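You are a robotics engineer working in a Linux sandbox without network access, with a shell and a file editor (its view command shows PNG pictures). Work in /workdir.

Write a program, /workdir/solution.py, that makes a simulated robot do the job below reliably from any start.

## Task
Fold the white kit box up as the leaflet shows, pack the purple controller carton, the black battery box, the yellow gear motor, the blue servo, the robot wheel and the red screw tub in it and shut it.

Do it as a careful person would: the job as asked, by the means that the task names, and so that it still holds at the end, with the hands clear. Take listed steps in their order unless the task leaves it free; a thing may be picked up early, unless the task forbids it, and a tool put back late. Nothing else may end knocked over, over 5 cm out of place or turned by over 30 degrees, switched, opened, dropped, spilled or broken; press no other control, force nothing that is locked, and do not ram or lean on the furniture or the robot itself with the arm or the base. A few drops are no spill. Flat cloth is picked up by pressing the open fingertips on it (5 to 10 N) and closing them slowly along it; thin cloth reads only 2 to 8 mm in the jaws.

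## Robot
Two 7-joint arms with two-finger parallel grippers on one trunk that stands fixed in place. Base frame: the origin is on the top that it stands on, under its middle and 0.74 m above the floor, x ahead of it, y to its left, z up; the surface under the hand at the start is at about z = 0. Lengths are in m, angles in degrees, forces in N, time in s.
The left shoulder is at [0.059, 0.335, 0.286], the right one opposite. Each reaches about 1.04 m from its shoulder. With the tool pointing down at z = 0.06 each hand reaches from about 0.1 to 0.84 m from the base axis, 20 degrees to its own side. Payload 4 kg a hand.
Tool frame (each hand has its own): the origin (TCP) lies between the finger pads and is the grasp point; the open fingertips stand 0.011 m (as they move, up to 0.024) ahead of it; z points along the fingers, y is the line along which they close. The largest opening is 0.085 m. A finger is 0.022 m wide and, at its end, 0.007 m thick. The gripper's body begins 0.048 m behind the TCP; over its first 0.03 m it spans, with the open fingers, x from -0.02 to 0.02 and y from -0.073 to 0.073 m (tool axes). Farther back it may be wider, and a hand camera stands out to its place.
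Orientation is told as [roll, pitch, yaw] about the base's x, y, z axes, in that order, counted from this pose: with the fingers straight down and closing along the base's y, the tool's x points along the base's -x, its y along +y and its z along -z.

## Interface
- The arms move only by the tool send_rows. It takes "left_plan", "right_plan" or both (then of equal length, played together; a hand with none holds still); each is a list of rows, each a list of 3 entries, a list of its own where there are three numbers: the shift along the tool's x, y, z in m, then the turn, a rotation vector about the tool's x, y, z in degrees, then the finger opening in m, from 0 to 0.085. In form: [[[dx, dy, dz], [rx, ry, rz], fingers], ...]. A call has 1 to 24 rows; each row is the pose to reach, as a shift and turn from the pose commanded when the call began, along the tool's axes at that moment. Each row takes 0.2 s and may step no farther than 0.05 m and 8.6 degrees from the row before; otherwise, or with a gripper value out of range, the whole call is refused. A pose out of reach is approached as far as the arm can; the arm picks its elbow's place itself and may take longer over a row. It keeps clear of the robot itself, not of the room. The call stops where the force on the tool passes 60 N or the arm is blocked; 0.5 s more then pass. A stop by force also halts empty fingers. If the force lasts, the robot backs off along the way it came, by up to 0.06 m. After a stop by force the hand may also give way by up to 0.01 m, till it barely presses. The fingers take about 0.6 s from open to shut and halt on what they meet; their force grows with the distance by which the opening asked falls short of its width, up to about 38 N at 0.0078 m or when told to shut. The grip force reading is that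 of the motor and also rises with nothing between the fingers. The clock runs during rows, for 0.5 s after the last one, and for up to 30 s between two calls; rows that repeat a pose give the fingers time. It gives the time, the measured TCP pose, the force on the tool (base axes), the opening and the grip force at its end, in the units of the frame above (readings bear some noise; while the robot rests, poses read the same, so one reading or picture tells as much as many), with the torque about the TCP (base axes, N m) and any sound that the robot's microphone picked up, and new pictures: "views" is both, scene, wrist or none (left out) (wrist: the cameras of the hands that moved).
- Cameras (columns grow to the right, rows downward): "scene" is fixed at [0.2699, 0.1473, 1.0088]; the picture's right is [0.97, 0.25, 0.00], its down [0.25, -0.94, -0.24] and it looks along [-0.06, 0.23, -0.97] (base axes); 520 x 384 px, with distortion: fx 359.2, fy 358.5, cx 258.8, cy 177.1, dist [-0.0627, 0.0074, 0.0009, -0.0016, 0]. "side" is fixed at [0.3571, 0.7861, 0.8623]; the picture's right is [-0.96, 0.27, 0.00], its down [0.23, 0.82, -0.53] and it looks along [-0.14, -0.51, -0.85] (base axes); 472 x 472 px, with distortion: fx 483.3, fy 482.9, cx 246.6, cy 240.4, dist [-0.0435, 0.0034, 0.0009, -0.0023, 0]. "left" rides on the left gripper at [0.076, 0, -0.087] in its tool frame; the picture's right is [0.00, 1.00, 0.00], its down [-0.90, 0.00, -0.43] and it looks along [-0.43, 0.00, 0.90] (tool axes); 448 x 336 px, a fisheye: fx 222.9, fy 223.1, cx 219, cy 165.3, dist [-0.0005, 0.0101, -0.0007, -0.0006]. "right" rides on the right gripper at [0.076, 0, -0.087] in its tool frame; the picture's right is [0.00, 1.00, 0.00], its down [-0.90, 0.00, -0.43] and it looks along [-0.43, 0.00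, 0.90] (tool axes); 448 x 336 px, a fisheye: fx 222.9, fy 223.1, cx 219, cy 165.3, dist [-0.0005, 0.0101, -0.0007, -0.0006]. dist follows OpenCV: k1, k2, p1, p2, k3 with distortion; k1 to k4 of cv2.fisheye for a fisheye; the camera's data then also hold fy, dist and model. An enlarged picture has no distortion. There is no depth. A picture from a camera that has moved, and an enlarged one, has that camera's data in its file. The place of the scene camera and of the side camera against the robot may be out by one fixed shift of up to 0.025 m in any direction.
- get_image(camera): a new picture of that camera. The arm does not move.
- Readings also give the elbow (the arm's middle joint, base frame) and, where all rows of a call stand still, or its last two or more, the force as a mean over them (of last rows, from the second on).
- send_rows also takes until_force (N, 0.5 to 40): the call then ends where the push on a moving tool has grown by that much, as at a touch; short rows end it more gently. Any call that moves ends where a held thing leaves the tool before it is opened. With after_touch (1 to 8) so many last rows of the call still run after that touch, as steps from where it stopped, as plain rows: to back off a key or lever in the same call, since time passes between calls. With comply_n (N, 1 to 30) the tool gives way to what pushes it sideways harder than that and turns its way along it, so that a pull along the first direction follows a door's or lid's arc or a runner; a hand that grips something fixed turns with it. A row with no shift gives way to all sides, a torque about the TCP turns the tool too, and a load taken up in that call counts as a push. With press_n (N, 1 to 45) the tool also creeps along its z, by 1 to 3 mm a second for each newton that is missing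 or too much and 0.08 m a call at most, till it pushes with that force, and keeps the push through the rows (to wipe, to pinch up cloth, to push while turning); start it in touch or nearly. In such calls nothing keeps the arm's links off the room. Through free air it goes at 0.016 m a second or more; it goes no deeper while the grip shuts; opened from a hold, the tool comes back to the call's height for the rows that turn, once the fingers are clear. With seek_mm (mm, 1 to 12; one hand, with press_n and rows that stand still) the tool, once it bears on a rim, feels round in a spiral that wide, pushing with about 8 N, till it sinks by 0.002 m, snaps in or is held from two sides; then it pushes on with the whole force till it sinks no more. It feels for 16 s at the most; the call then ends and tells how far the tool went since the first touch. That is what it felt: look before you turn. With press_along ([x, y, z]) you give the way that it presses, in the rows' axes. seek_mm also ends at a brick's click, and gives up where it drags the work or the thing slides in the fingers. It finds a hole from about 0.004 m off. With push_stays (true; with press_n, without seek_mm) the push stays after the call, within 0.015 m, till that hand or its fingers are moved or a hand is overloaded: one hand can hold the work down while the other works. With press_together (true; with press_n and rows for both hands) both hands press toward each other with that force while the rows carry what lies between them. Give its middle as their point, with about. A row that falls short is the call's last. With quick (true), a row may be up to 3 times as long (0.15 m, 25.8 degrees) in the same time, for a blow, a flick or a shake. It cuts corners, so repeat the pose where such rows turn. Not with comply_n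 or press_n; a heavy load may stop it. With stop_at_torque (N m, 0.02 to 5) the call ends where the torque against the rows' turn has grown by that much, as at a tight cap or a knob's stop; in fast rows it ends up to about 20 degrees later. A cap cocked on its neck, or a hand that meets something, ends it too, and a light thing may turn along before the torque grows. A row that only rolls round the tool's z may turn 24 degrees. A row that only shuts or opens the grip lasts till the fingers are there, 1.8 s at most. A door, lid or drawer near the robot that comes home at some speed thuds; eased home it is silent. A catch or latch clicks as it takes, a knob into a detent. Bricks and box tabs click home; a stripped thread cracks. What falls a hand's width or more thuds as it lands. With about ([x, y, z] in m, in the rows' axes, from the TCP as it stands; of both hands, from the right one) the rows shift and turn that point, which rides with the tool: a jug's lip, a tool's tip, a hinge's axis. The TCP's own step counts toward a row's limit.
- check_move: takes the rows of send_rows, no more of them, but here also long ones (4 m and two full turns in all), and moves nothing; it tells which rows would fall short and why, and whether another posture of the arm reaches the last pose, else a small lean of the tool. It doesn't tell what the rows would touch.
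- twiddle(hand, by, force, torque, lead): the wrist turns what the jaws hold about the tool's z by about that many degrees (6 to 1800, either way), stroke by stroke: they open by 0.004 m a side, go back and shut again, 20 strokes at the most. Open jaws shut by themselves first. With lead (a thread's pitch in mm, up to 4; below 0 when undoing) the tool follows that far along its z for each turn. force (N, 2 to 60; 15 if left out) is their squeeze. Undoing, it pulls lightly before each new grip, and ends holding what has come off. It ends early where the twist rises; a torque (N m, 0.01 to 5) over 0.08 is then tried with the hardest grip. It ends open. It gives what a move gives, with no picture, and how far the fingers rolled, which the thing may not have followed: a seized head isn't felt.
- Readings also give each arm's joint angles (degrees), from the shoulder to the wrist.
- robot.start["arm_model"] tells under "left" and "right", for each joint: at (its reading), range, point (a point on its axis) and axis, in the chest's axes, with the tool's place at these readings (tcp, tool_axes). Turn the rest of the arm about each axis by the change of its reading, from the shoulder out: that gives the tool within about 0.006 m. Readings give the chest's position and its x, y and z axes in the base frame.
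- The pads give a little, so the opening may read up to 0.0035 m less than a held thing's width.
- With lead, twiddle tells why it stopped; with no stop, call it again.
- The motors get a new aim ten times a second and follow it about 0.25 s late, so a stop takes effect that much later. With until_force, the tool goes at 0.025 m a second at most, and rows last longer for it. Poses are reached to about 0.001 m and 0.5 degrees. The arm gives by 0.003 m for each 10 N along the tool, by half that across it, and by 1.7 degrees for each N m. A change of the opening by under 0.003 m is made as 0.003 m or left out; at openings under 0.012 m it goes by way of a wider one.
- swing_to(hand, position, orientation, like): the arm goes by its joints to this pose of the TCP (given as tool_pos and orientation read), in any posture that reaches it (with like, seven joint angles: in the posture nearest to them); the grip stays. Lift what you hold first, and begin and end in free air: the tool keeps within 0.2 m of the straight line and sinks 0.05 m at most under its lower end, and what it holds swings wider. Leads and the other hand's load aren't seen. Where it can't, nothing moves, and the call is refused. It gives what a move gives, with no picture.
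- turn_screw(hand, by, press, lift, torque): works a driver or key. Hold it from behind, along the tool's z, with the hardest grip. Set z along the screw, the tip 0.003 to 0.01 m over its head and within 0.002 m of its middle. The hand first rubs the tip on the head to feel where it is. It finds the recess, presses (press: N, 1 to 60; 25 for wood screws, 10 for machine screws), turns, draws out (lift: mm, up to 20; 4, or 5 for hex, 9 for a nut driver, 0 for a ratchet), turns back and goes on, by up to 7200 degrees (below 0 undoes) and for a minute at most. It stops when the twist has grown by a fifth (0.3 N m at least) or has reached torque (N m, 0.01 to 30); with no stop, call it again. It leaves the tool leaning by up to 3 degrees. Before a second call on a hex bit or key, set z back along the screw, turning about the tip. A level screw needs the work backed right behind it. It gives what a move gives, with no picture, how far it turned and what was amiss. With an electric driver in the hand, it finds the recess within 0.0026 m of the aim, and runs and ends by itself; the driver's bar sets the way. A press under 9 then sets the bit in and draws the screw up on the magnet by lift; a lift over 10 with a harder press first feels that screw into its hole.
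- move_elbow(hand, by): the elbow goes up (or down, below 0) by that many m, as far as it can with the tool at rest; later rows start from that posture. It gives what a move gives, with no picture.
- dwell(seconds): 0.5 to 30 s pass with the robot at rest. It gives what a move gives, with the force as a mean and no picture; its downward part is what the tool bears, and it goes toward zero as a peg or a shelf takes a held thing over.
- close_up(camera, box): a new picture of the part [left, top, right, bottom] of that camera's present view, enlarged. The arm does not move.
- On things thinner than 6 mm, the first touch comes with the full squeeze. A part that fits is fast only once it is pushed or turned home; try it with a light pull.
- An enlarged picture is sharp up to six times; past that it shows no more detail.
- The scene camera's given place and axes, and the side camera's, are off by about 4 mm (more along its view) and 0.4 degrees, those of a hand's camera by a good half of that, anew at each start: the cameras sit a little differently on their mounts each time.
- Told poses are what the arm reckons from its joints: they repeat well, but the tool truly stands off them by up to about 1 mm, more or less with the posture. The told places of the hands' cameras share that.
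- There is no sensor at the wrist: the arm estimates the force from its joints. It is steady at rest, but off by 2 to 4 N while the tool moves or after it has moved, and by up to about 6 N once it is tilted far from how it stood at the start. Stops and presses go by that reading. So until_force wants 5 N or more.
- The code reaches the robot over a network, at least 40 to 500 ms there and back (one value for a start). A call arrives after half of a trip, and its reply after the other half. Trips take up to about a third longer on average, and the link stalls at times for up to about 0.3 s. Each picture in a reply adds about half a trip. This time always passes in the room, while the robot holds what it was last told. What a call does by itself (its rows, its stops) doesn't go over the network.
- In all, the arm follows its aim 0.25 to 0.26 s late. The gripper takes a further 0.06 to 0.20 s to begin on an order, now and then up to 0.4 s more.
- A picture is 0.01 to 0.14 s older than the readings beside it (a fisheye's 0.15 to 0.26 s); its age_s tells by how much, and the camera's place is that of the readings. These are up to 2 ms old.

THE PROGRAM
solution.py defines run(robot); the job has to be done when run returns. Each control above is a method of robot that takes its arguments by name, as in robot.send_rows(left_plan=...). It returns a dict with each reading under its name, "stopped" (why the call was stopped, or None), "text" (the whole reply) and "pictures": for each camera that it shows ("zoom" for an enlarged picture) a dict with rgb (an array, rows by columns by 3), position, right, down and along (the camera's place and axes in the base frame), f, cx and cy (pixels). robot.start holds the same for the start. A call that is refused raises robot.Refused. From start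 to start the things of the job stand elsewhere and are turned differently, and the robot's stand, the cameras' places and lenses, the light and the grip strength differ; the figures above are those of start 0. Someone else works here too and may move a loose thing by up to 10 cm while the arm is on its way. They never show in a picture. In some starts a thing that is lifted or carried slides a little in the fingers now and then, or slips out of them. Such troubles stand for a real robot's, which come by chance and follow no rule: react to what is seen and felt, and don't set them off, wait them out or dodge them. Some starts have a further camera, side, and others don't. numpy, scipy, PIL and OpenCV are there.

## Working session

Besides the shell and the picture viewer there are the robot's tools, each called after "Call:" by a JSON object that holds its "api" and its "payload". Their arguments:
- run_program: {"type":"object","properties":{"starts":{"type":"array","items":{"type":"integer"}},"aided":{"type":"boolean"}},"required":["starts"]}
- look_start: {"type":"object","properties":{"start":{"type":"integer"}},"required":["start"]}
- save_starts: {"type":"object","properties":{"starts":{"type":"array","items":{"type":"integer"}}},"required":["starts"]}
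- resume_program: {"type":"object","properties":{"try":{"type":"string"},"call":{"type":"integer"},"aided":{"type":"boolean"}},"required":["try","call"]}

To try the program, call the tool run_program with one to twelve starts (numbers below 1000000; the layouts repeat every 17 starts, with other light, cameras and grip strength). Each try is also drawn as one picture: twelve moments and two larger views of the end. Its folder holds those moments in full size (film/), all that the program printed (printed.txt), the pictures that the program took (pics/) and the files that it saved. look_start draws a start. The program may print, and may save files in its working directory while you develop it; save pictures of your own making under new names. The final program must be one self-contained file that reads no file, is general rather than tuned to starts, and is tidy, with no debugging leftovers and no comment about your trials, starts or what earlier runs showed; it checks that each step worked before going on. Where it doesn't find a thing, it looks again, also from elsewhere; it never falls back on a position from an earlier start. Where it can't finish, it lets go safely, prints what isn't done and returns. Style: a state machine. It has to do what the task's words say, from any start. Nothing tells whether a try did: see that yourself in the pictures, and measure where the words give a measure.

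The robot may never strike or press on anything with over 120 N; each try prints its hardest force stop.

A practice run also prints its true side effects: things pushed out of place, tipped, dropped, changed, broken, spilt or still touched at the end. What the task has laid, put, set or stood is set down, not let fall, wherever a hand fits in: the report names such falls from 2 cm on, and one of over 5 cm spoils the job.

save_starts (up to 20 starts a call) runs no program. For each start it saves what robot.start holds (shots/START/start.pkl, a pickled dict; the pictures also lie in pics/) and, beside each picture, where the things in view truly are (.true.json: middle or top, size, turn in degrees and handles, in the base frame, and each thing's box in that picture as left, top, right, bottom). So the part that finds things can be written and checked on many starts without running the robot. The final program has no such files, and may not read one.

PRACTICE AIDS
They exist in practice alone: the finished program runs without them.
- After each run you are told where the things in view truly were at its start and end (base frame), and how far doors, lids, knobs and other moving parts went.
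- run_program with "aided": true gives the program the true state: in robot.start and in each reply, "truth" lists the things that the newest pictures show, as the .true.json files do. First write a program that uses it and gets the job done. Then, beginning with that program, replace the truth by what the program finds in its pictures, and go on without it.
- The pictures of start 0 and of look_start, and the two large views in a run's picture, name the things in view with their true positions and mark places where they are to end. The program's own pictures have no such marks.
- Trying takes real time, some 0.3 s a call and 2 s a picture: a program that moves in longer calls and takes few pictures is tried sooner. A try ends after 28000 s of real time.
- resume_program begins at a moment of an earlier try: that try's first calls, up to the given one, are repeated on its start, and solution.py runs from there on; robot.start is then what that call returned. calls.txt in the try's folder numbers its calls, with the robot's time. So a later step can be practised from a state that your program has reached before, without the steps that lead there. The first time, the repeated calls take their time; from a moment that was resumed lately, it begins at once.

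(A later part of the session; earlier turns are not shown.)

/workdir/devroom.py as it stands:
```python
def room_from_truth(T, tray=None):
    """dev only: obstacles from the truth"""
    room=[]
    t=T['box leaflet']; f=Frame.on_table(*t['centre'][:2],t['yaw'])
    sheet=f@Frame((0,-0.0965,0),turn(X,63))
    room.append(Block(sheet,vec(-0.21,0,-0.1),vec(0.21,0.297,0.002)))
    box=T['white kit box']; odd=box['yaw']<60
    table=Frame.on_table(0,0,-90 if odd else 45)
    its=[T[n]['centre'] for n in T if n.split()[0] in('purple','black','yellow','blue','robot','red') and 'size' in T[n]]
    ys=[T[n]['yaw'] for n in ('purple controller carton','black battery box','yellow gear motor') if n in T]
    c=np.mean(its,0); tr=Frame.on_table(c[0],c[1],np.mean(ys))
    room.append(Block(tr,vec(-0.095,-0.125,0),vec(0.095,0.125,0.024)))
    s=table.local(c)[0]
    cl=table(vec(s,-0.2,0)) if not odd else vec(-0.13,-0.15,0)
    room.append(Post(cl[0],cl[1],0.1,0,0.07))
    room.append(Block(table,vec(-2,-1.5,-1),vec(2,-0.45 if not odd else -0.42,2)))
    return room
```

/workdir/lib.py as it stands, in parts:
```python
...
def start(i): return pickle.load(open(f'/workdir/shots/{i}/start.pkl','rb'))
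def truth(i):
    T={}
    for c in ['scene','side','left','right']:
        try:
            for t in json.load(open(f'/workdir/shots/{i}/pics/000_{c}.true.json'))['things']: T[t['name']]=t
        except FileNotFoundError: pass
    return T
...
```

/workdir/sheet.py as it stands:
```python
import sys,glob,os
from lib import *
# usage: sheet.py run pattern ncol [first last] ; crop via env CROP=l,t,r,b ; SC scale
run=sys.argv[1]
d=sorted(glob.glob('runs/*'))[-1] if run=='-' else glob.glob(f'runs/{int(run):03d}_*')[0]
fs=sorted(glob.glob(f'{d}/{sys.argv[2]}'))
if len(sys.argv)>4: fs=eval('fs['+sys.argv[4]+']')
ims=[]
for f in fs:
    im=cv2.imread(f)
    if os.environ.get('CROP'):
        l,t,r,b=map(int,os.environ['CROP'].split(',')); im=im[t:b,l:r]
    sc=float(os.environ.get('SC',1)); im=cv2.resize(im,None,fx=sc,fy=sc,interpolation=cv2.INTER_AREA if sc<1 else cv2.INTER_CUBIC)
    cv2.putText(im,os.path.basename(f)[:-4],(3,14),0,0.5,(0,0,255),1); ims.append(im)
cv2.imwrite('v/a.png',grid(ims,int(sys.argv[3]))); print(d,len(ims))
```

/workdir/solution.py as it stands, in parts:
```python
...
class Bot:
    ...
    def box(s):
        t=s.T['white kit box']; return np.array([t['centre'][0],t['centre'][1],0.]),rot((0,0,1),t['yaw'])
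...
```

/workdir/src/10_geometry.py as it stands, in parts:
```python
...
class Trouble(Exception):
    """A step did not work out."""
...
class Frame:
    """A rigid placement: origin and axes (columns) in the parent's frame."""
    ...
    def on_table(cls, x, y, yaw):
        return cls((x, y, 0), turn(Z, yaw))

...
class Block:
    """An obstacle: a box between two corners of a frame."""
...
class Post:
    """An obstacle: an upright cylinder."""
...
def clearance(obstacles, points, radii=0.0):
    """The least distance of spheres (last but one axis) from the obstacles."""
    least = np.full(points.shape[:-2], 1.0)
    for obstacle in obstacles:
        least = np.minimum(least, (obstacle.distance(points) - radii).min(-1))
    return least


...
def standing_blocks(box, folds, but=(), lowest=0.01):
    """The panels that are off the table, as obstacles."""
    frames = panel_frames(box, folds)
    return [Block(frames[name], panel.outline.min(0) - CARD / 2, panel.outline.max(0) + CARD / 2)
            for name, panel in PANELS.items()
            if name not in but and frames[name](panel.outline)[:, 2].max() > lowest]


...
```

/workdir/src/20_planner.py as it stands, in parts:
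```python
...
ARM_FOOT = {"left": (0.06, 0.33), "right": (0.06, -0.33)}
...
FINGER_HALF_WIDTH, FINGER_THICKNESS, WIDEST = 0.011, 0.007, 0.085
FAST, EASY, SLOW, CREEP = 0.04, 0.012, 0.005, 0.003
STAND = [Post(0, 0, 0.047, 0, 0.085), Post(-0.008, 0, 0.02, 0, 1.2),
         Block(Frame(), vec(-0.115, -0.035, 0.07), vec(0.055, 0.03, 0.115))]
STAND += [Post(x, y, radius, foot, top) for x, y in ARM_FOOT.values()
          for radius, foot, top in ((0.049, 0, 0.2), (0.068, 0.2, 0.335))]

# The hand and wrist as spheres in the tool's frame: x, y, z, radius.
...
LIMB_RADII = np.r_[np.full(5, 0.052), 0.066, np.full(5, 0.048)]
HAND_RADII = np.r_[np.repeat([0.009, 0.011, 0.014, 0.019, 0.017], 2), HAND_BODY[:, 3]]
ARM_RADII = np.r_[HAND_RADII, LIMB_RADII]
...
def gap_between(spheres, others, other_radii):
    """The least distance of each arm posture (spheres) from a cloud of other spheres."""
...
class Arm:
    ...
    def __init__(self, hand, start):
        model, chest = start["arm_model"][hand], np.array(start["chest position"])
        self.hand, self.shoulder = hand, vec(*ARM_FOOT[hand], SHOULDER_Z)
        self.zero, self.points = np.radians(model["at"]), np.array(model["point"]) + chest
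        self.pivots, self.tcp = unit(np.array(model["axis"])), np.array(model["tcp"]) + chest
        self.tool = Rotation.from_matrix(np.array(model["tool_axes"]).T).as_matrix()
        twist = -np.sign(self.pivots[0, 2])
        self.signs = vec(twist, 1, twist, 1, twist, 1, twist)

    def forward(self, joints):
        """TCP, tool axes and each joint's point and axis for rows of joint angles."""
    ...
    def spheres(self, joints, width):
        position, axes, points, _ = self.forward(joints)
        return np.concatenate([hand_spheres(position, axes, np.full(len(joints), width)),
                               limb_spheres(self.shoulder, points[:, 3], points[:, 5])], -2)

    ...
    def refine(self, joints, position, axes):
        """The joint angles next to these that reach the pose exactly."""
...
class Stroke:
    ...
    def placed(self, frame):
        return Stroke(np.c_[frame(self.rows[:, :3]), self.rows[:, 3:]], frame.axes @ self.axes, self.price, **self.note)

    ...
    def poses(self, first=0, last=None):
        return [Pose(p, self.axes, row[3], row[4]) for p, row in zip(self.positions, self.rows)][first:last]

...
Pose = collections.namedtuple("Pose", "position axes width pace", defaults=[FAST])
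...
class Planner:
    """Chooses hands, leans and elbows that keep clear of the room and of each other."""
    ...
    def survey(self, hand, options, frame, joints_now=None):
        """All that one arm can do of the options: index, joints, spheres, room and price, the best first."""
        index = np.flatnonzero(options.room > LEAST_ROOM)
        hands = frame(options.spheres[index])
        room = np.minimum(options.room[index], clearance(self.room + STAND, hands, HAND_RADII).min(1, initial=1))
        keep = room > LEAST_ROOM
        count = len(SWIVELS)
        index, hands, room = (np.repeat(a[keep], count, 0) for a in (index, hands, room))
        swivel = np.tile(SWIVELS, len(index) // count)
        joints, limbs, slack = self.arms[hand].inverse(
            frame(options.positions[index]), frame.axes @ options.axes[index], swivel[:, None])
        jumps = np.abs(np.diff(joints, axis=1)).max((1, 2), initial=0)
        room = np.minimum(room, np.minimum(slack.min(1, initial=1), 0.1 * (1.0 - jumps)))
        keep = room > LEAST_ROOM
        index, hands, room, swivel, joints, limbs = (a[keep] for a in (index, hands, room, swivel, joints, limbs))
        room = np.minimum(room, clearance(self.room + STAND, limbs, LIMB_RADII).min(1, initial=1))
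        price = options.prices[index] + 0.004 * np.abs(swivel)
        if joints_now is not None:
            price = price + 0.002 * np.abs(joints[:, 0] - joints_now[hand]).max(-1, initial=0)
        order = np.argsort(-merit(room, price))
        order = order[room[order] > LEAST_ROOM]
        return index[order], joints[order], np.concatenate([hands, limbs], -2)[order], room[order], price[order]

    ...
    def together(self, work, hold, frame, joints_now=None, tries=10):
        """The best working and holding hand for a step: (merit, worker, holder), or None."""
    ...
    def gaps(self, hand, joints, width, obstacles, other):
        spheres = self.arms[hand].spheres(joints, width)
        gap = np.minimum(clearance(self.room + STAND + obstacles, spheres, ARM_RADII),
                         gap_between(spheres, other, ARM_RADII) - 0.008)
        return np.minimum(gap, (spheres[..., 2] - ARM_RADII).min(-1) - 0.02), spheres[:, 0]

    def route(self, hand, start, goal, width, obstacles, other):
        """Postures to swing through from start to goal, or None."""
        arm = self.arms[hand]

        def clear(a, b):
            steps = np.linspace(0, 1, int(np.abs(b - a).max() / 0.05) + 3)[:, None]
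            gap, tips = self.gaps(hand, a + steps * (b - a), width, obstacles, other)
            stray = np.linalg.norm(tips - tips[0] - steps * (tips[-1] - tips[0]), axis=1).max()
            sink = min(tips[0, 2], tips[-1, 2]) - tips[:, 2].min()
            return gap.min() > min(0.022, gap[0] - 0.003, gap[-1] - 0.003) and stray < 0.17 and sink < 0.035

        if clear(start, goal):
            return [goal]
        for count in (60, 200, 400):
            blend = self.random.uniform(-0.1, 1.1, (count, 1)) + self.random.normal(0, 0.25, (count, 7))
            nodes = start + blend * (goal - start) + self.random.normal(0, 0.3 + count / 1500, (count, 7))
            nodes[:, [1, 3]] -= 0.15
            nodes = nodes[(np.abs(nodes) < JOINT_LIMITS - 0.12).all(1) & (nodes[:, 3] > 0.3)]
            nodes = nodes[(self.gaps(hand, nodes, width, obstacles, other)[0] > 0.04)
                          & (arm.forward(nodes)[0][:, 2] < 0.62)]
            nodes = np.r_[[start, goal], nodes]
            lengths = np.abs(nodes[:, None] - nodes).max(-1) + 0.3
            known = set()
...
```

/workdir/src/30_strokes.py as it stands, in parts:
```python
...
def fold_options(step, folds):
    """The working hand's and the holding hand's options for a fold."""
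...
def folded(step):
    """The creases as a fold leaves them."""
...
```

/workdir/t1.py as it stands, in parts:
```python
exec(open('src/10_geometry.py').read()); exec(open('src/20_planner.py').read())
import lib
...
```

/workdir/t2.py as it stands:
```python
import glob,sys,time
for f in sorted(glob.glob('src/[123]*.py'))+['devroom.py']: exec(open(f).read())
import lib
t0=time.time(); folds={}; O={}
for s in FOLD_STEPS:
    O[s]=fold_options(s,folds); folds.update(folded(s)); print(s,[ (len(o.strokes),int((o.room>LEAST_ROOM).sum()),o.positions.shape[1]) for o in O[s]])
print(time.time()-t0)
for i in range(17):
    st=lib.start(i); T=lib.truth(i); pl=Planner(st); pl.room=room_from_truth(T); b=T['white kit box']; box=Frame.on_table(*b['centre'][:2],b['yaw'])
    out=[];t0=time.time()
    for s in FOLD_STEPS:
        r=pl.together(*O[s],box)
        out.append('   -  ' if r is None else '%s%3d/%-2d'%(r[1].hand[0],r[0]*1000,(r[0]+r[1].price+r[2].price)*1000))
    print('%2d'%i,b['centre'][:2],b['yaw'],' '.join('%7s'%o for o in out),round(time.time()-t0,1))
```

```bash
cd /workdir && python3 - <<'EOF'
s=open('src/20_planner.py').read()
s=s.replace('''STAND = [Post(0, 0, 0.047, 0, 0.085), Post(-0.008, 0, 0.02, 0, 1.2),
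         Block(Frame(), vec(-0.115, -0.035, 0.07), vec(0.055, 0.03, 0.115))]
STAND += [Post(x, y, radius, foot, top) for x, y in ARM_FOOT.values()
          for radius, foot, top in ((0.049, 0, 0.2), (0.068, 0.2, 0.335))]
''','''POLE = [Post(0, 0, 0.047, 0, 0.085), Post(-0.008, 0, 0.02, 0, 1.2),
        Block(Frame(), vec(-0.115, -0.035, 0.07), vec(0.055, 0.03, 0.115))]
ARM_BASE = {hand: [Post(x, y, 0.049, 0, 0.2), Post(x, y, 0.068, 0.2, 0.335)] for hand, (x, y) in ARM_FOOT.items()}
STAND = POLE + ARM_BASE["left"] + ARM_BASE["right"]
''')
s=s.replace("clearance(self.room + STAND, limbs, LIMB_RADII)","clearance(self.room + POLE + ARM_BASE[OTHER[hand]], limbs, LIMB_RADII)")
s=s.replace('''        gap = np.minimum(clearance(self.room + STAND + obstacles, spheres, ARM_RADII),
                         gap_between(spheres, other, ARM_RADII) - 0.008)
''','''        gap = np.minimum(clearance(self.room + POLE + ARM_BASE[OTHER[hand]] + obstacles, spheres, ARM_RADII),
                         gap_between(spheres, other, ARM_RADII) - 0.008)
        gap = np.minimum(gap, clearance(ARM_BASE[hand], spheres[:, :len(HAND_RADII)], HAND_RADII))
''')
open('src/20_planner.py','w').write(s)
d=open('devroom.py').read()
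d=d.replace("t=T['box leaflet'];","t=T.get('box leaflet',{'centre':[-0.2,0.27],'yaw':100});")
open('devroom.py','w').write(d)
EOF
python3 t2.py | tail -17
```

```text
 0 [0.23, 0.247] 134.0 l  8/13 l 19/30 l 29/30 l 26/30 l 23/24     -       -   l 20/26     -   r 22/30 r -3/8  3.7
 1 [0.31, 0.35] 127.0 r 27/29 l 26/29 l 28/30 l 28/30 r 28/30     -   l 21/26 l 21/26 r 23/29     -   r 19/24 3.9
 2 [0.327, 0.381] 117.0 r 26/30 l 27/30 l 28/30 l 28/30 r 28/30 l 23/30 l 19/24 l 21/24 r 19/26     -   r  3/10 3.7
 3 [0.293, 0.362] 130.0 r 19/23 l 26/29 l 23/29 l 28/30 r 28/30     -   l 21/26 l 20/26 r 23/29     -   r 12/17 3.6
 4 [0.298, 0.37] 110.0 r 27/30 l 27/30 l 21/23 l 28/30 r 28/30 l 21/27 l 16/24 l 17/20 r 16/26     -       -   3.0
 5 [0.138, 0.11] 126.0     -   r  0/8  r 15/22 l  2/14 r 14/25 r 20/28 l 12/18 l 15/18     -       -       -   2.7
 6 [0.275, 0.306] 146.0 r 26/30 l 22/30 l 29/30 l 26/30 l 28/29     -   l 14/19 l 20/24     -   r 16/21 r 10/19 4.9
 7 [0.288, 0.365] 143.0 r 26/30 l 24/30 l 29/30 l 28/30 l 28/30     -   l 19/24 l 20/24 r 18/28     -   r  9/17 4.3
 8 [0.221, 0.224] 140.0 l 13/18     -   l 28/30 l 21/29 l 26/29 r  1/14     -   l 19/26 r  2/8  r 13/20     -   3.4
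 9 [0.204, 0.225] 144.0     -       -   r 21/29 l 13/25 l 18/21 l  0/10 l  6/9  l 19/26     -   r  9/17     -   3.0
10 [0.141, 0.177] -12.0 r 23/30 l 20/27 r  1/9  r 27/30     -   r 27/30     -   r 14/19 l 20/29 r 26/30 l 13/26 3.2
11 [0.219, 0.214] 124.0 r 24/30 l 19/30 l 22/28 l 26/30 r 26/30     -   l 17/26 l 18/23 r 18/30 l 24/29 r -1/10 4.2
12 [0.108, 0.122] 124.0     -   r 20/30 l 26/30     -       -   r 25/30 l 11/18 l 14/19 l -1/9  l  0/12     -   1.8
13 [0.116, 0.126] 113.0 r 22/30 l  4/15 r 28/30 l 17/28     -   r 25/29 l 12/19 l 13/19     -   l  9/16 l  0/10 2.9
14 [0.274, 0.33] 124.0 r 26/30 l 24/30 l 28/30 l 28/30 r 27/30     -       -   l 20/26 r 23/29     -   r 10/17 3.1
15 [0.321, 0.37] 144.0     -   l 24/30 l 29/30 l 28/30 r 19/24 l  6/17 l 20/23 l 21/24     -       -   r 21/29 4.5
16 [0.209, 0.176] 139.0 l 11/16     -   l 28/30 l 18/30 r 22/26 r 12/19 l 19/26 r 18/24 l  1/9      -       -   4.1
```

```bash
cd /workdir && cat > src/40_motion.py <<'EOF'
# ---------------------------------------------------------------- moving the hands

MOST_ROWS, ROW_TURN = 24, 8.0
GIVE_ALONG, GIVE_ACROSS = 0.00036, 0.0005


def between(a, b, share):
    twist = Rotation.from_matrix(a.axes.T @ b.axes).as_rotvec()
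    return Pose(a.position + (b.position - a.position) * share, a.axes @ Rotation.from_rotvec(twist * share).as_matrix(),
                a.width + (b.width - a.width) * share, b.pace)


def rows_needed(a, b):
    twist = np.degrees(Rotation.from_matrix(a.axes.T @ b.axes).magnitude())
    return max(1, int(np.ceil(max(np.linalg.norm(b.position - a.position) / b.pace, twist / ROW_TURN) - 1e-6)))


class Hands:
    """Both arms: what they read, what they were last told, and how they get about."""

    def __init__(self, robot, planner):
        self.robot, self.planner = robot, planner
        self.reading, self.aim, self.sounds = dict(robot.start), {}, []
        for hand in HANDS:
            self.aim[hand] = self.pose(hand)

    def note(self, reply):
        self.reading.update(reply)
        self.sounds += [str(value) for key, value in reply.items() if "sound" in key or "heard" in key]
        return reply

    def pose(self, hand):
        axes = Rotation.from_euler("xyz", self.reading[hand + "_orientation"], degrees=True).as_matrix() @ TOOL_DOWN
        return Pose(np.array(self.reading[hand + "_tool_pos"]), axes, np.clip(self.width(hand), 0, WIDEST))

    def width(self, hand):
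        return self.reading[hand + "_width"]

    def force(self, hand):
        return np.array(self.reading[hand + "_wrist_force"])

    def joints(self):
        return {hand: np.radians(self.reading[hand + "_joint angles"]) for hand in HANDS}

    def spheres(self, hand):
        return self.planner.arms[hand].spheres(self.joints()[hand][None], self.aim[hand].width)

    def settle(self, hand):
        self.aim[hand] = self.pose(hand)._replace(width=self.aim[hand].width)

    def follow(self, ways, may_stop=False, **options):
        """Take the hands through their lists of poses together; True unless the robot stopped on the way."""
        rows, last = [], {hand: self.aim[hand] for hand in ways}
        for goals in zip(*ways.values()):
            goals = dict(zip(ways, goals))
            count = max(rows_needed(last[hand], goal) for hand, goal in goals.items())
            rows += [{hand: between(last[hand], goal, (i + 1) / count) for hand, goal in goals.items()}
                     for i in range(count)]
            last = goals
        for first in range(0, len(rows), MOST_ROWS):
            batch = rows[first:first + MOST_ROWS]
            plans = {hand + "_plan": [self.row(self.aim[hand], row[hand]) for row in batch] for hand in ways}
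            reply = self.note(self.robot.send_rows(**plans, **options))
            self.aim.update(batch[-1])
            short = any("out of reach" in key for key in reply)
            if reply["stopped"] or short:
                for hand in ways:
                    self.settle(hand)
                if short or not may_stop:
                    raise Trouble(reply["stopped"] or "a pose is out of reach")
                return False
        return True

    @staticmethod
    def row(origin, pose):
        shift = origin.axes.T @ (pose.position - origin.position)
        twist = Rotation.from_matrix(origin.axes.T @ pose.axes).as_rotvec(degrees=True)
        return [shift.round(5).tolist(), twist.round(3).tolist(), float(np.clip(pose.width, 0, WIDEST))]

    def shift(self, hand, by, pace=FAST, **options):
        aim = self.aim[hand]
        return self.follow({hand: [aim._replace(position=aim.position + by, pace=pace)]}, **options)

    def set_jaws(self, hand, width):
        if abs(width - self.aim[hand].width) > 0.002:
            self.follow({hand: [self.aim[hand]._replace(width=width)]})

    def press(self, hand, touch, force):
        """Come down to a pose that just touches and bear down there."""
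        self.follow({hand: [touch._replace(position=touch.position + 0.008 * Z, pace=FAST)]})
        before, along = self.force(hand)[2], touch.axes[:, 2]
        give = GIVE_ACROSS * Z + (GIVE_ALONG - GIVE_ACROSS) * along * along[2]
        self.follow({hand: [touch._replace(position=touch.position - force * give, pace=SLOW)]})
        missing = force - (self.force(hand)[2] - before)
        if missing > 0.3 * force:
            self.shift(hand, -min(missing, 0.6 * force) * give, CREEP)
        if self.force(hand)[2] - before < 0.5 * force:
            raise Trouble("nothing bears the holding hand")

    def swing(self, hand, postures):
        for joints in postures:
            position, axes = (a[0] for a in self.planner.arms[hand].forward(joints[None])[:2])
            angles = Rotation.from_matrix(axes @ TOOL_DOWN).as_euler("xyz", degrees=True)
            reply = self.note(self.robot.swing_to(hand=hand, position=position.tolist(), orientation=angles.tolist(),
                                                  like=np.degrees(joints).round(2).tolist()))
            self.settle(hand)
            if reply["stopped"]:
                raise Trouble(reply["stopped"])

    def route(self, hand, joints, goal, width, obstacles):
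        other = self.planner.arms[OTHER[hand]].spheres(joints[OTHER[hand]][None], 0.06)
        return self.planner.route(hand, joints[hand], goal, width, obstacles, other)

    def itinerary(self, goals, widths, obstacles, keep_off):
        """Swings, one arm at a time, that end in the goal postures with an idle arm clear of the work."""
        now, idle = self.joints(), [hand for hand in HANDS if hand not in goals]
        in_the_way = [hand for hand in idle if gap_between(self.spheres(hand), keep_off[OTHER[hand]], ARM_RADII) < 0.03]
        orders = [] if in_the_way else [[(hand, goals[hand]) for hand in order] for order in itertools.permutations(goals)]
        for rank in range(3):
            for hand in in_the_way or HANDS:
                rests = self.planner.rests(hand, now, obstacles, keep_off.get(OTHER[hand]))
                if rank < len(rests):
                    orders.append([(hand, rests[rank])] + [(h, goals[h]) for h in (OTHER[hand], hand) if h in goals])
        for effort in (0, 1, 3):
            for order in orders:
                joints, swings = dict(now), []
                for hand, goal in order:
                    other = self.planner.arms[OTHER[hand]].spheres(joints[OTHER[hand]][None], widths[OTHER[hand]])
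                    postures = self.planner.route(hand, joints[hand], goal, widths[hand], obstacles, other, effort)
                    if postures is None:
                        break
                    joints[hand] = goal
                    swings.append((hand, postures))
                else:
                    return swings
        raise Trouble("no free way for the arms")

    def bring(self, choices, frame, obstacles):
        """Take the hands to where their strokes begin."""
        starts = {choice.hand: choice.stroke.placed(frame).poses()[0] for choice in choices}
        goals = {c.hand: self.planner.arms[c.hand].refine(c.joints[0], *starts[c.hand][:2]) for c in choices}
        widths = {hand: max(self.aim[hand].width, starts.get(hand, self.aim[hand]).width) for hand in HANDS}
        now = self.joints()
        for hand, postures in self.itinerary(goals, widths, obstacles, {c.hand: c.spheres for c in choices}):
            if len(postures) > 1 or np.abs(postures[0] - now[hand]).max() > 0.05:
                self.swing(hand, postures)
                now = self.joints()
        self.follow({hand: [pose._replace(pace=FAST)] for hand, pose in starts.items()})


EOF
python3 - <<'EOF'
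s=open('/workdir/src/40_motion.py').read()
a=s.index('    def route(self'); b=s.index('    def itinerary')
open('/workdir/src/40_motion.py','w').write(s[:a]+s[b:])
s=open('/workdir/src/20_planner.py').read()
s=s.replace('def route(self, hand, start, goal, width, obstacles, other):','def route(self, hand, start, goal, width, obstacles, other, effort):')
s=s.replace('''        for count in (60, 200, 400):
''','''        if self.gaps(hand, goal[None], width, [], other)[0] < 0:
            return None
        for count in (60, 200, 400)[:effort]:
''')
s=s.replace('''    def route(self, hand,''','''    def rests(self, hand, joints_now, obstacles, keep_off=None):
        """Raised postures that are out of the way, the handiest first."""
        now = joints_now[hand]
        joints = np.radians([(j1, j2, 0, j4, 0, min(180 - j2 - j4, 100), 0) for j1 in range(-160, 161, 16)
                             for j2, j4 in ((-15, 100), (5, 85), (20, 70))]) + now * np.eye(7)[6]
        other = self.arms[OTHER[hand]].spheres(joints_now[OTHER[hand]][None], WIDEST)
        other = other if keep_off is None else np.r_[other, keep_off]
        gap = self.gaps(hand, joints, WIDEST, obstacles, other)[0]
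        order = np.argsort(np.abs(joints - now).max(1) - 6 * np.minimum(gap, 0.14))
        return [joints[i] for i in order if gap[i] > 0.04][::2]

    def route(self, hand,''')
open('/workdir/src/20_planner.py','w').write(s)
EOF
python3 - <<'EOF'
import pickle
s=pickle.load(open('/workdir/shots/1/start.pkl','rb'))
open('/workdir/devmodel.py','w').write('DEV_START='+repr({k:s[k] for k in('arm_model','chest position')})+'\n')
import sys; sys.path.insert(0,'/workdir')
import lib
TT={i:{k:{kk:v for kk,v in t.items() if kk in('centre','yaw','size')} for k,t in lib.truth(i).items() if 'size' in t and 'centre' in t} for i in range(17)}
open('/workdir/devmodel.py','a').write('DEV_TRUTH='+repr(TT)+'\n')
EOF
cat > dev.py <<'EOF'
np.set_printoptions(precision=4,suppress=True,linewidth=200)
class Dev:
    def __init__(s,robot,layout=None,folds=None):
        s.robot=robot; s.T={}
        s.planner=Planner(robot.start if 'arm_model' in robot.start else DEV_START)
        s.hands=Hands(robot,s.planner); s.folds=dict(folds or {}); s.see()
        if layout is None:
            c=np.array(s.T['white kit box']['centre']); layout=min(DEV_TRUTH,key=lambda i:np.linalg.norm(c-DEV_TRUTH[i]['white kit box']['centre']))
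        s.planner.room=room_from_truth(DEV_TRUTH[layout])
    def take(s,r):
        got={t['name'].replace('white kit box ',''):t for t in r.get('truth') or []}; s.T.update(got)
        if 'white kit box' in got: b=got['white kit box']; s.box=Frame.on_table(*b['centre'][:2],b['yaw'])
        return got
    def see(s,cam='scene',tag=None):
        got=s.take(s.robot.get_image(camera=cam))
        if tag is not None: print(tag,'t',s.hands.reading['time'],s.box.origin[:2],round(s.box.yaw),got.get('white kit box',{}).get('tilt'),{k:t['now'] for k,t in got.items() if 'now' in t},s.hands.sounds); s.hands.sounds=[]
    def fold(s,step,watch=(),opts=None):
        work,hold=opts or fold_options(step,s.folds)
        plan=s.planner.together(work,hold,s.box,s.hands.joints())
        if plan is None: print(step,'no plan'); return False
        _,w,h=plan; H=s.hands
        print('==',step,w.hand,round(plan[0],3),'z',w.stroke.axes[:,2].round(2),'at',w.stroke.rows[3,:2],'hold',h.stroke.rows[-1,:2],h.stroke.axes[:,2].round(2))
        H.bring([w,h],s.box,standing_blocks(s.box,s.folds))
        hp=h.stroke.placed(s.box).poses(); H.press(h.hand,hp[-1],22)
        wp=w.stroke.placed(s.box).poses(); i0=1
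        for i in watch:
            H.follow({w.hand:wp[i0:i+1]}); i0=i+1
            s.see(w.hand,'  %d F%s w%.4f'%(i,(H.force(w.hand)@s.box.axes).round(),H.width(w.hand)))
        H.follow({w.hand:wp[i0:]}); H.follow({h.hand:hp[:1]})
        s.see(w.hand,'  done'); s.folds.update(folded(step)); return True
EOF
cat > mk.sh <<'EOF'
#!/bin/bash
cd /workdir; cat src/[1-4]*.py devmodel.py devroom.py dev.py "$@" > solution.py; python3 -c "import ast;ast.parse(open('solution.py').read())"
EOF
cat > e7.py <<'EOF'
def run(robot):
    d=Dev(robot)
    d.fold('left side',(9,11,15,17))
    d.fold('right side',(9,17))
    d.fold('left front ear',(3,5,9))
    d.fold('right front ear',(9,))
    d.fold('left back ear',(9,))
    d.fold('front wall',(3,9,10,11,13))
    d.fold('inner wall',(1,3,5,7,10))
    d.see('scene','end')
EOF
./mk.sh e7.py
```

```text
(no output)
```

Call:
{"api": "run_program", "payload": {"starts": [1], "aided": true}}

```text
start 1: the program ran to its end; ended at 165 s after 108 calls; force stops 0; side effects: none; picture: runs/013_start1/film.png
truly, at the start (base frame, m): white kit box middle [0.31, 0.35, 0.001], turned 127.0 degrees; purple controller carton middle [0.608, 0.663, 0.013], turned -115.0 degrees; white kit box inside top [0.31, 0.349, 0.002], turned 127.0 degrees; black battery box middle [0.569, 0.584, 0.013], turned -118.0 degrees; yellow gear motor middle [0.539, 0.697, 0.014], turned -114.0 degrees; blue servo middle [0.502, 0.617, 0.012], turned -117.0 degrees; robot wheel middle [0.471, 0.73, 0.013], turned -113.0 degrees; red screw tub middle [0.432, 0.651, 0.014], turned -116.0 degrees; box leaflet middle [0.548, 0.109, 0.133], turned -137.0 degrees; white kit box left back ear middle [0.308, 0.188, 0.001], turned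 to 0.0 degrees (shut 90.0, open 0.0); white kit box left lid wing middle [0.222, 0.133, 0.001], turned to 0.0 degrees (shut 90.0, open 0.0); white kit box left side middle [0.388, 0.249, 0.001], turned to 0.0 degrees (shut 90.0, open 0.0); white kit box right front ear middle [0.314, 0.513, 0.001], turned to -0.0 degrees (shut 90.0, open 0.0); white kit box back wall middle [0.23, 0.289, 0.001], turned to -0.0 degrees (shut 90.0, open 0.0); white kit box left front ear middle [0.468, 0.311, 0.001], turned to -0.0 degrees (shut 90.0, open 0.0); white kit box right side middle [0.233, 0.451, 0.001], turned to 0.0 degrees (shut 90.0, open 0.0)
truly, at the end (base frame, m): white kit box middle [0.311, 0.351, 0.001], turned 126.0 degrees; purple controller carton middle [0.608, 0.663, 0.013], turned -115.0 degrees; white kit box inside top [0.31, 0.35, 0.002], turned 126.0 degrees; black battery box middle [0.569, 0.584, 0.013], turned -118.0 degrees; yellow gear motor middle [0.539, 0.697, 0.014], turned -114.0 degrees; blue servo middle [0.502, 0.617, 0.012], turned -117.0 degrees; robot wheel middle [0.471, 0.73, 0.013], turned -113.0 degrees; red screw tub middle [0.432, 0.651, 0.014], turned -116.0 degrees; white kit box right back ear middle [0.164, 0.392, 0.025], turned to -35.7 degrees (shut 90.0, open 0.0); white kit box front wall middle [0.393, 0.411, 0.001], turned to 0.0 degrees (shut 90.0, open 0.0); white kit box inner wall middle [0.435, 0.442, 0.018], turned to 2.3 degrees (shut 90.0, open 0.0); white kit box back wall middle [0.23, 0.291, 0.001], turned to 0.1 degrees (shut 90.0, open 0.0); white kit box wall top middle [0.416, 0.428, 0.002], turned to 30.5 degrees (shut 90.0, open 0.0); white kit box right side middle [0.25, 0.435, 0.027], turned to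 84.2 degrees (shut 90.0, open 0.0); white kit box right front ear middle [0.323, 0.503, 0.026], turned to -23.4 degrees (shut 90.0, open 0.0); white kit box left front ear middle [0.468, 0.31, 0.01], turned to 1.0 degrees (shut 90.0, open 0.0)
truly, parts that move: white kit box left back ear turns from 90 (shut) to 0 (open) degrees: 0 at the start, 0 to 0 on the way, -0 at the end; white kit box left lid wing turns from 90 (shut) to 0 (open) degrees: 0 at the start, 0 to 0.2 on the way, 0.2 at the end; white kit box left side turns from 90 (shut) to 0 (open) degrees: 0 at the start, 0 to 40.3 on the way, 19.8 at the end; white kit box right front ear turns from 90 (shut) to 0 (open) degrees: -0 at the start, -73.8 to -0 on the way, -23.4 at the end; white kit box back wall turns from 90 (shut) to 0 (open) degrees: -0 at the start, -0.7 to 0.2 on the way, 0.1 at the end; white kit box left front ear turns from 90 (shut) to 0 (open) degrees: -0 at the start, -0 to 1.1 on the way, 1 at the end; white kit box right side turns from 90 (shut) to 0 (open) degrees: 0 at the start, 0 to 164.7 on the way, 84.2 at the end; white kit box front wall turns from 90 (shut) to 0 (open) degrees: -0 at the start, -0 to 3.5 on the way, 0 at the end
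2.  1.] w0.0000 t 130.7 [0.311 0.352] 126 0 {'right back ear': -36.6, 'right side': 84.5, 'inner wall': 2.3, 'back wall': 0.2, 'wall top': 30.7, 'front wall': 0.4, 'left front ear': 1.1, 'right lid wing': 0.2} []
  11 F[ 1.  1. -2.] w0.0000 t 133.6 [0.311 0.352] 126 0 {'right back ear': -36.4, 'right side': 84.5, 'back wall': 0.2, 'front wall': 0.4, 'inner wall': 2.3, 'wall top': 30.7, 'left front ear': 1.1, 'right lid wing': 0.2} []
  13 F[-1.  1. -2.] w0.0000 t 136.5 [0.311 0.352] 126 0 {'right back ear': -36.4, 'right side': 84.5, 'back wall': 0.2, 'front wall': 0.4, 'wall top': 30.7, 'inner wall': 2.3, 'left side': 19.8, 'left front ear': 1.1} []
  done t 140.0 [0.311 0.351] 126 0 {'right back ear': -36.4, 'back wall': 0.0, 'right side': 84.2, 'front wall': 0.2, 'inner wall': 2.3, 'wall top': 30.6, 'left front ear': 1.0, 'lid': -0.0} []
== inner wall left 0.02 z [ 0.  0. -1.] at [ 0.     -0.1048] hold [0.075 0.05 ] [ 0.35 -0.35 -0.87]
  1 F[-0.  1.  0.] w0.0140 t 151.6 [0.311 0.352] 126 0 {'right back ear': -35.7, 'right side': 84.4, 'inner wall': 2.3, 'back wall': 0.2, 'wall top': 30.6, 'front wall': 0.1, 'right front ear': -23.4, 'right lid wing': 0.2} []
  3 F[ 0. -1. -2.] w0.0595 t 154.7 [0.311 0.352] 126 0 {'right back ear': -35.6, 'right side': 84.4, 'back wall': 0.2, 'inner wall': 2.3, 'front wall': 0.1, 'wall top': 30.6, 'right front ear': -23.4, 'left front ear': 1.0} []
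  5 F[-2. -1. -1.] w0.0752 t 157.2 [0.312 0.352] 126 0 {'right back ear': -35.6, 'right side': 84.4, 'front wall': 0.1, 'back wall': 0.2, 'wall top': 30.6, 'inner wall': 2.3, 'right front ear': -23.4, 'left front ear': 1.0} []
  7 F[ 0. -2. -1.] w0.0505 t 159.3 [0.312 0.352] 126 0 {'front wall': 0.1, 'right back ear': -35.6, 'right side': 84.4, 'wall top': 30.5, 'back wall': 0.2, 'inner wall': 2.3, 'right front ear': -23.4, 'left front ear': 1.0} []
  10 F[ 1.  0. -2.] w0.0053 t 161.0 [0.312 0.352] 126 0 {'front wall': 0.1, 'right back ear': -35.6, 'right side': 84.4, 'wall top': 30.5, 'back wall': 0.2, 'inner wall': 2.3, 'right front ear': -23.4, 'left front ear': 1.0} []
  done t 164.9 [0.311 0.351] 126 0 {'right back ear': -35.7, 'front wall': 0.0, 'inner wall': 2.3, 'back wall': 0.1, 'wall top': 30.5, 'right side': 84.2, 'right front ear': -23.4, 'left front ear': 1.0} []
end t 164.9 [0.311 0.351] 126 0 {'right back ear': -35.7, 'front wall': 0.0, 'inner wall': 2.3, 'back wall': 0.1, 'wall top': 30.5, 'right side': 84.2, 'right front ear': -23.4, 'left front ear': 1.0} []
```

```bash
cd /workdir && sed -e "s/'[a-z ]*': -\?0\.[0-9],\? \?//g" runs/013_start1/printed.txt | head -26 | cut -c1-200; python3 sheet.py - 'pics/*t.png' 4 '2:14'
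```

```text
== left side right 0.023 z [ 0.   -0.21 -0.98] at [-0.1612  0.    ] hold [ 0.075 -0.05 ] [ 0.    0.26 -0.97]
  9 F[ 1.  1. -0.] w0.0000 t 18.4 [0.31 0.35] 127 0 {'left side': 19.8, } []
  11 F[-1.  0. -1.] w0.0000 t 20.3 [0.31 0.35] 127 0 {'left side': 19.8, } []
  15 F[-0. -1. -0.] w0.0000 t 23.1 [0.31 0.35] 127 0 {'left side': 19.8, } []
  17 F[1. 1. 2.] w0.0000 t 24.6 [0.31 0.35] 127 0 {'left side': 19.8, } []
  done t 27.7 [0.31 0.35] 127 0 {'left side': 19.8, } []
== right side left 0.025 z [ 0.    0.21 -0.98] at [ 0.1612 -0.0275] hold [-0.03  0.05] [-0.   -0.26 -0.97]
  9 F[ 6. -2.  5.] w0.0000 t 42.5 [0.312 0.351] 127 0 {'right side': 59.0, 'left side': 19.8, } []
  17 F[-1.  3. 19.] w0.0000 t 47.2 [0.312 0.352] 127 0 {'right side': 164.7, 'right front ear': -73.8, 'right back ear': -80.1, 'left side': 19.8, } []
  done t 50.3 [0.311 0.35 ] 127 0 {'right side': 84.5, 'right front ear': -35.2, 'left side': 19.8, 'right back ear': -38.5, } []
== left front ear left 0.026 z [ 0.  0. -1.] at [-0.1022 -0.1052] hold [-0.03  0.2 ] [ 0.18  0.18 -0.97]
  3 F[ 2. -1. -1.] w0.0527 t 64.7 [0.311 0.351] 127 0 {'left side': 19.8, } []
  5 F[ 1.  1. -2.] w0.0527 t 67.8 [0.311 0.351] 127 0 {'left side': 19.8, } []
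  9 F[-0.  0. -0.] w0.0032 t 69.8 [0.311 0.351] 127 0 {'left side': 19.8, } []
  done t 73.1 [0.311 0.351] 127 0 {'left side': 19.8, } []
== right front ear left 0.027 z [ 0.    0.26 -0.97] at [ 0.1022 -0.1052] hold [-0.03  0.2 ] [ 0.18  0.18 -0.97]
  9 F[ 0.  1. -1.] w0.0047 t 88.0 [0.312 0.351] 127 0 {'right front ear': -23.3, 'right side': 91.1, } []
  done t 91.3 [0.312 0.351] 127 0 {'right front ear': -23.3, 'right side': 83.9, } []
== left back ear right 0.026 z [ 0.   -0.26 -0.97] at [-0.1022  0.1052] hold [0.03 0.  ] [ 0.    0.26 -0.97]
  9 F[ 3.  1. -0.] w0.0032 t 108.6 [0.312 0.351] 127 0 {'right side': 84.5, 'left side': 19.8, 'right front ear': -23.4, 'right back ear': -38.0} []
  done t 112.0 [0.312 0.351] 127 0 {'right side': 84.4, 'left side': 19.8, 'right front ear': -23.4, 'right back ear': -38.0} []
== front wall left 0.02 z [ 0.21  0.   -0.98] at [-0.022  -0.1937] hold [0.075 0.05 ] [ 0.35 -0.35 -0.87]
  3 F[-0. -3. -1.] w0.0000 t 123.9 [0.312 0.352] 127 0 {'right back ear': -36.9, 'right side': 84.6, 'left front ear': 1.1, } []
  9 F[ 0. -5.  0.] w0.0000 t 128.2 [0.311 0.352] 126 0 {'inner wall': 16.3, 'right back ear': -36.7, 'right side': 84.5, 'wall top': 27.3, 'front wall': 3.5, 'left front ear': 1.1, } []
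  10 F[-1. -2.  1.] w0.0000 t 130.7 [0.311 0.352] 126 0 {'right back ear': -36.6, 'right side': 84.5, 'inner wall': 2.3, 'wall top': 30.7, 'left front ear': 1.1, } []
  11 F[ 1.  1. -2.] w0.0000 t 133.6 [0.311 0.352] 126 0 {'right back ear': -36.4, 'right side': 84.5, 'inner wall': 2.3, 'wall top': 30.7, 'left front ear': 1.1, } []
runs/013_start1 12
```

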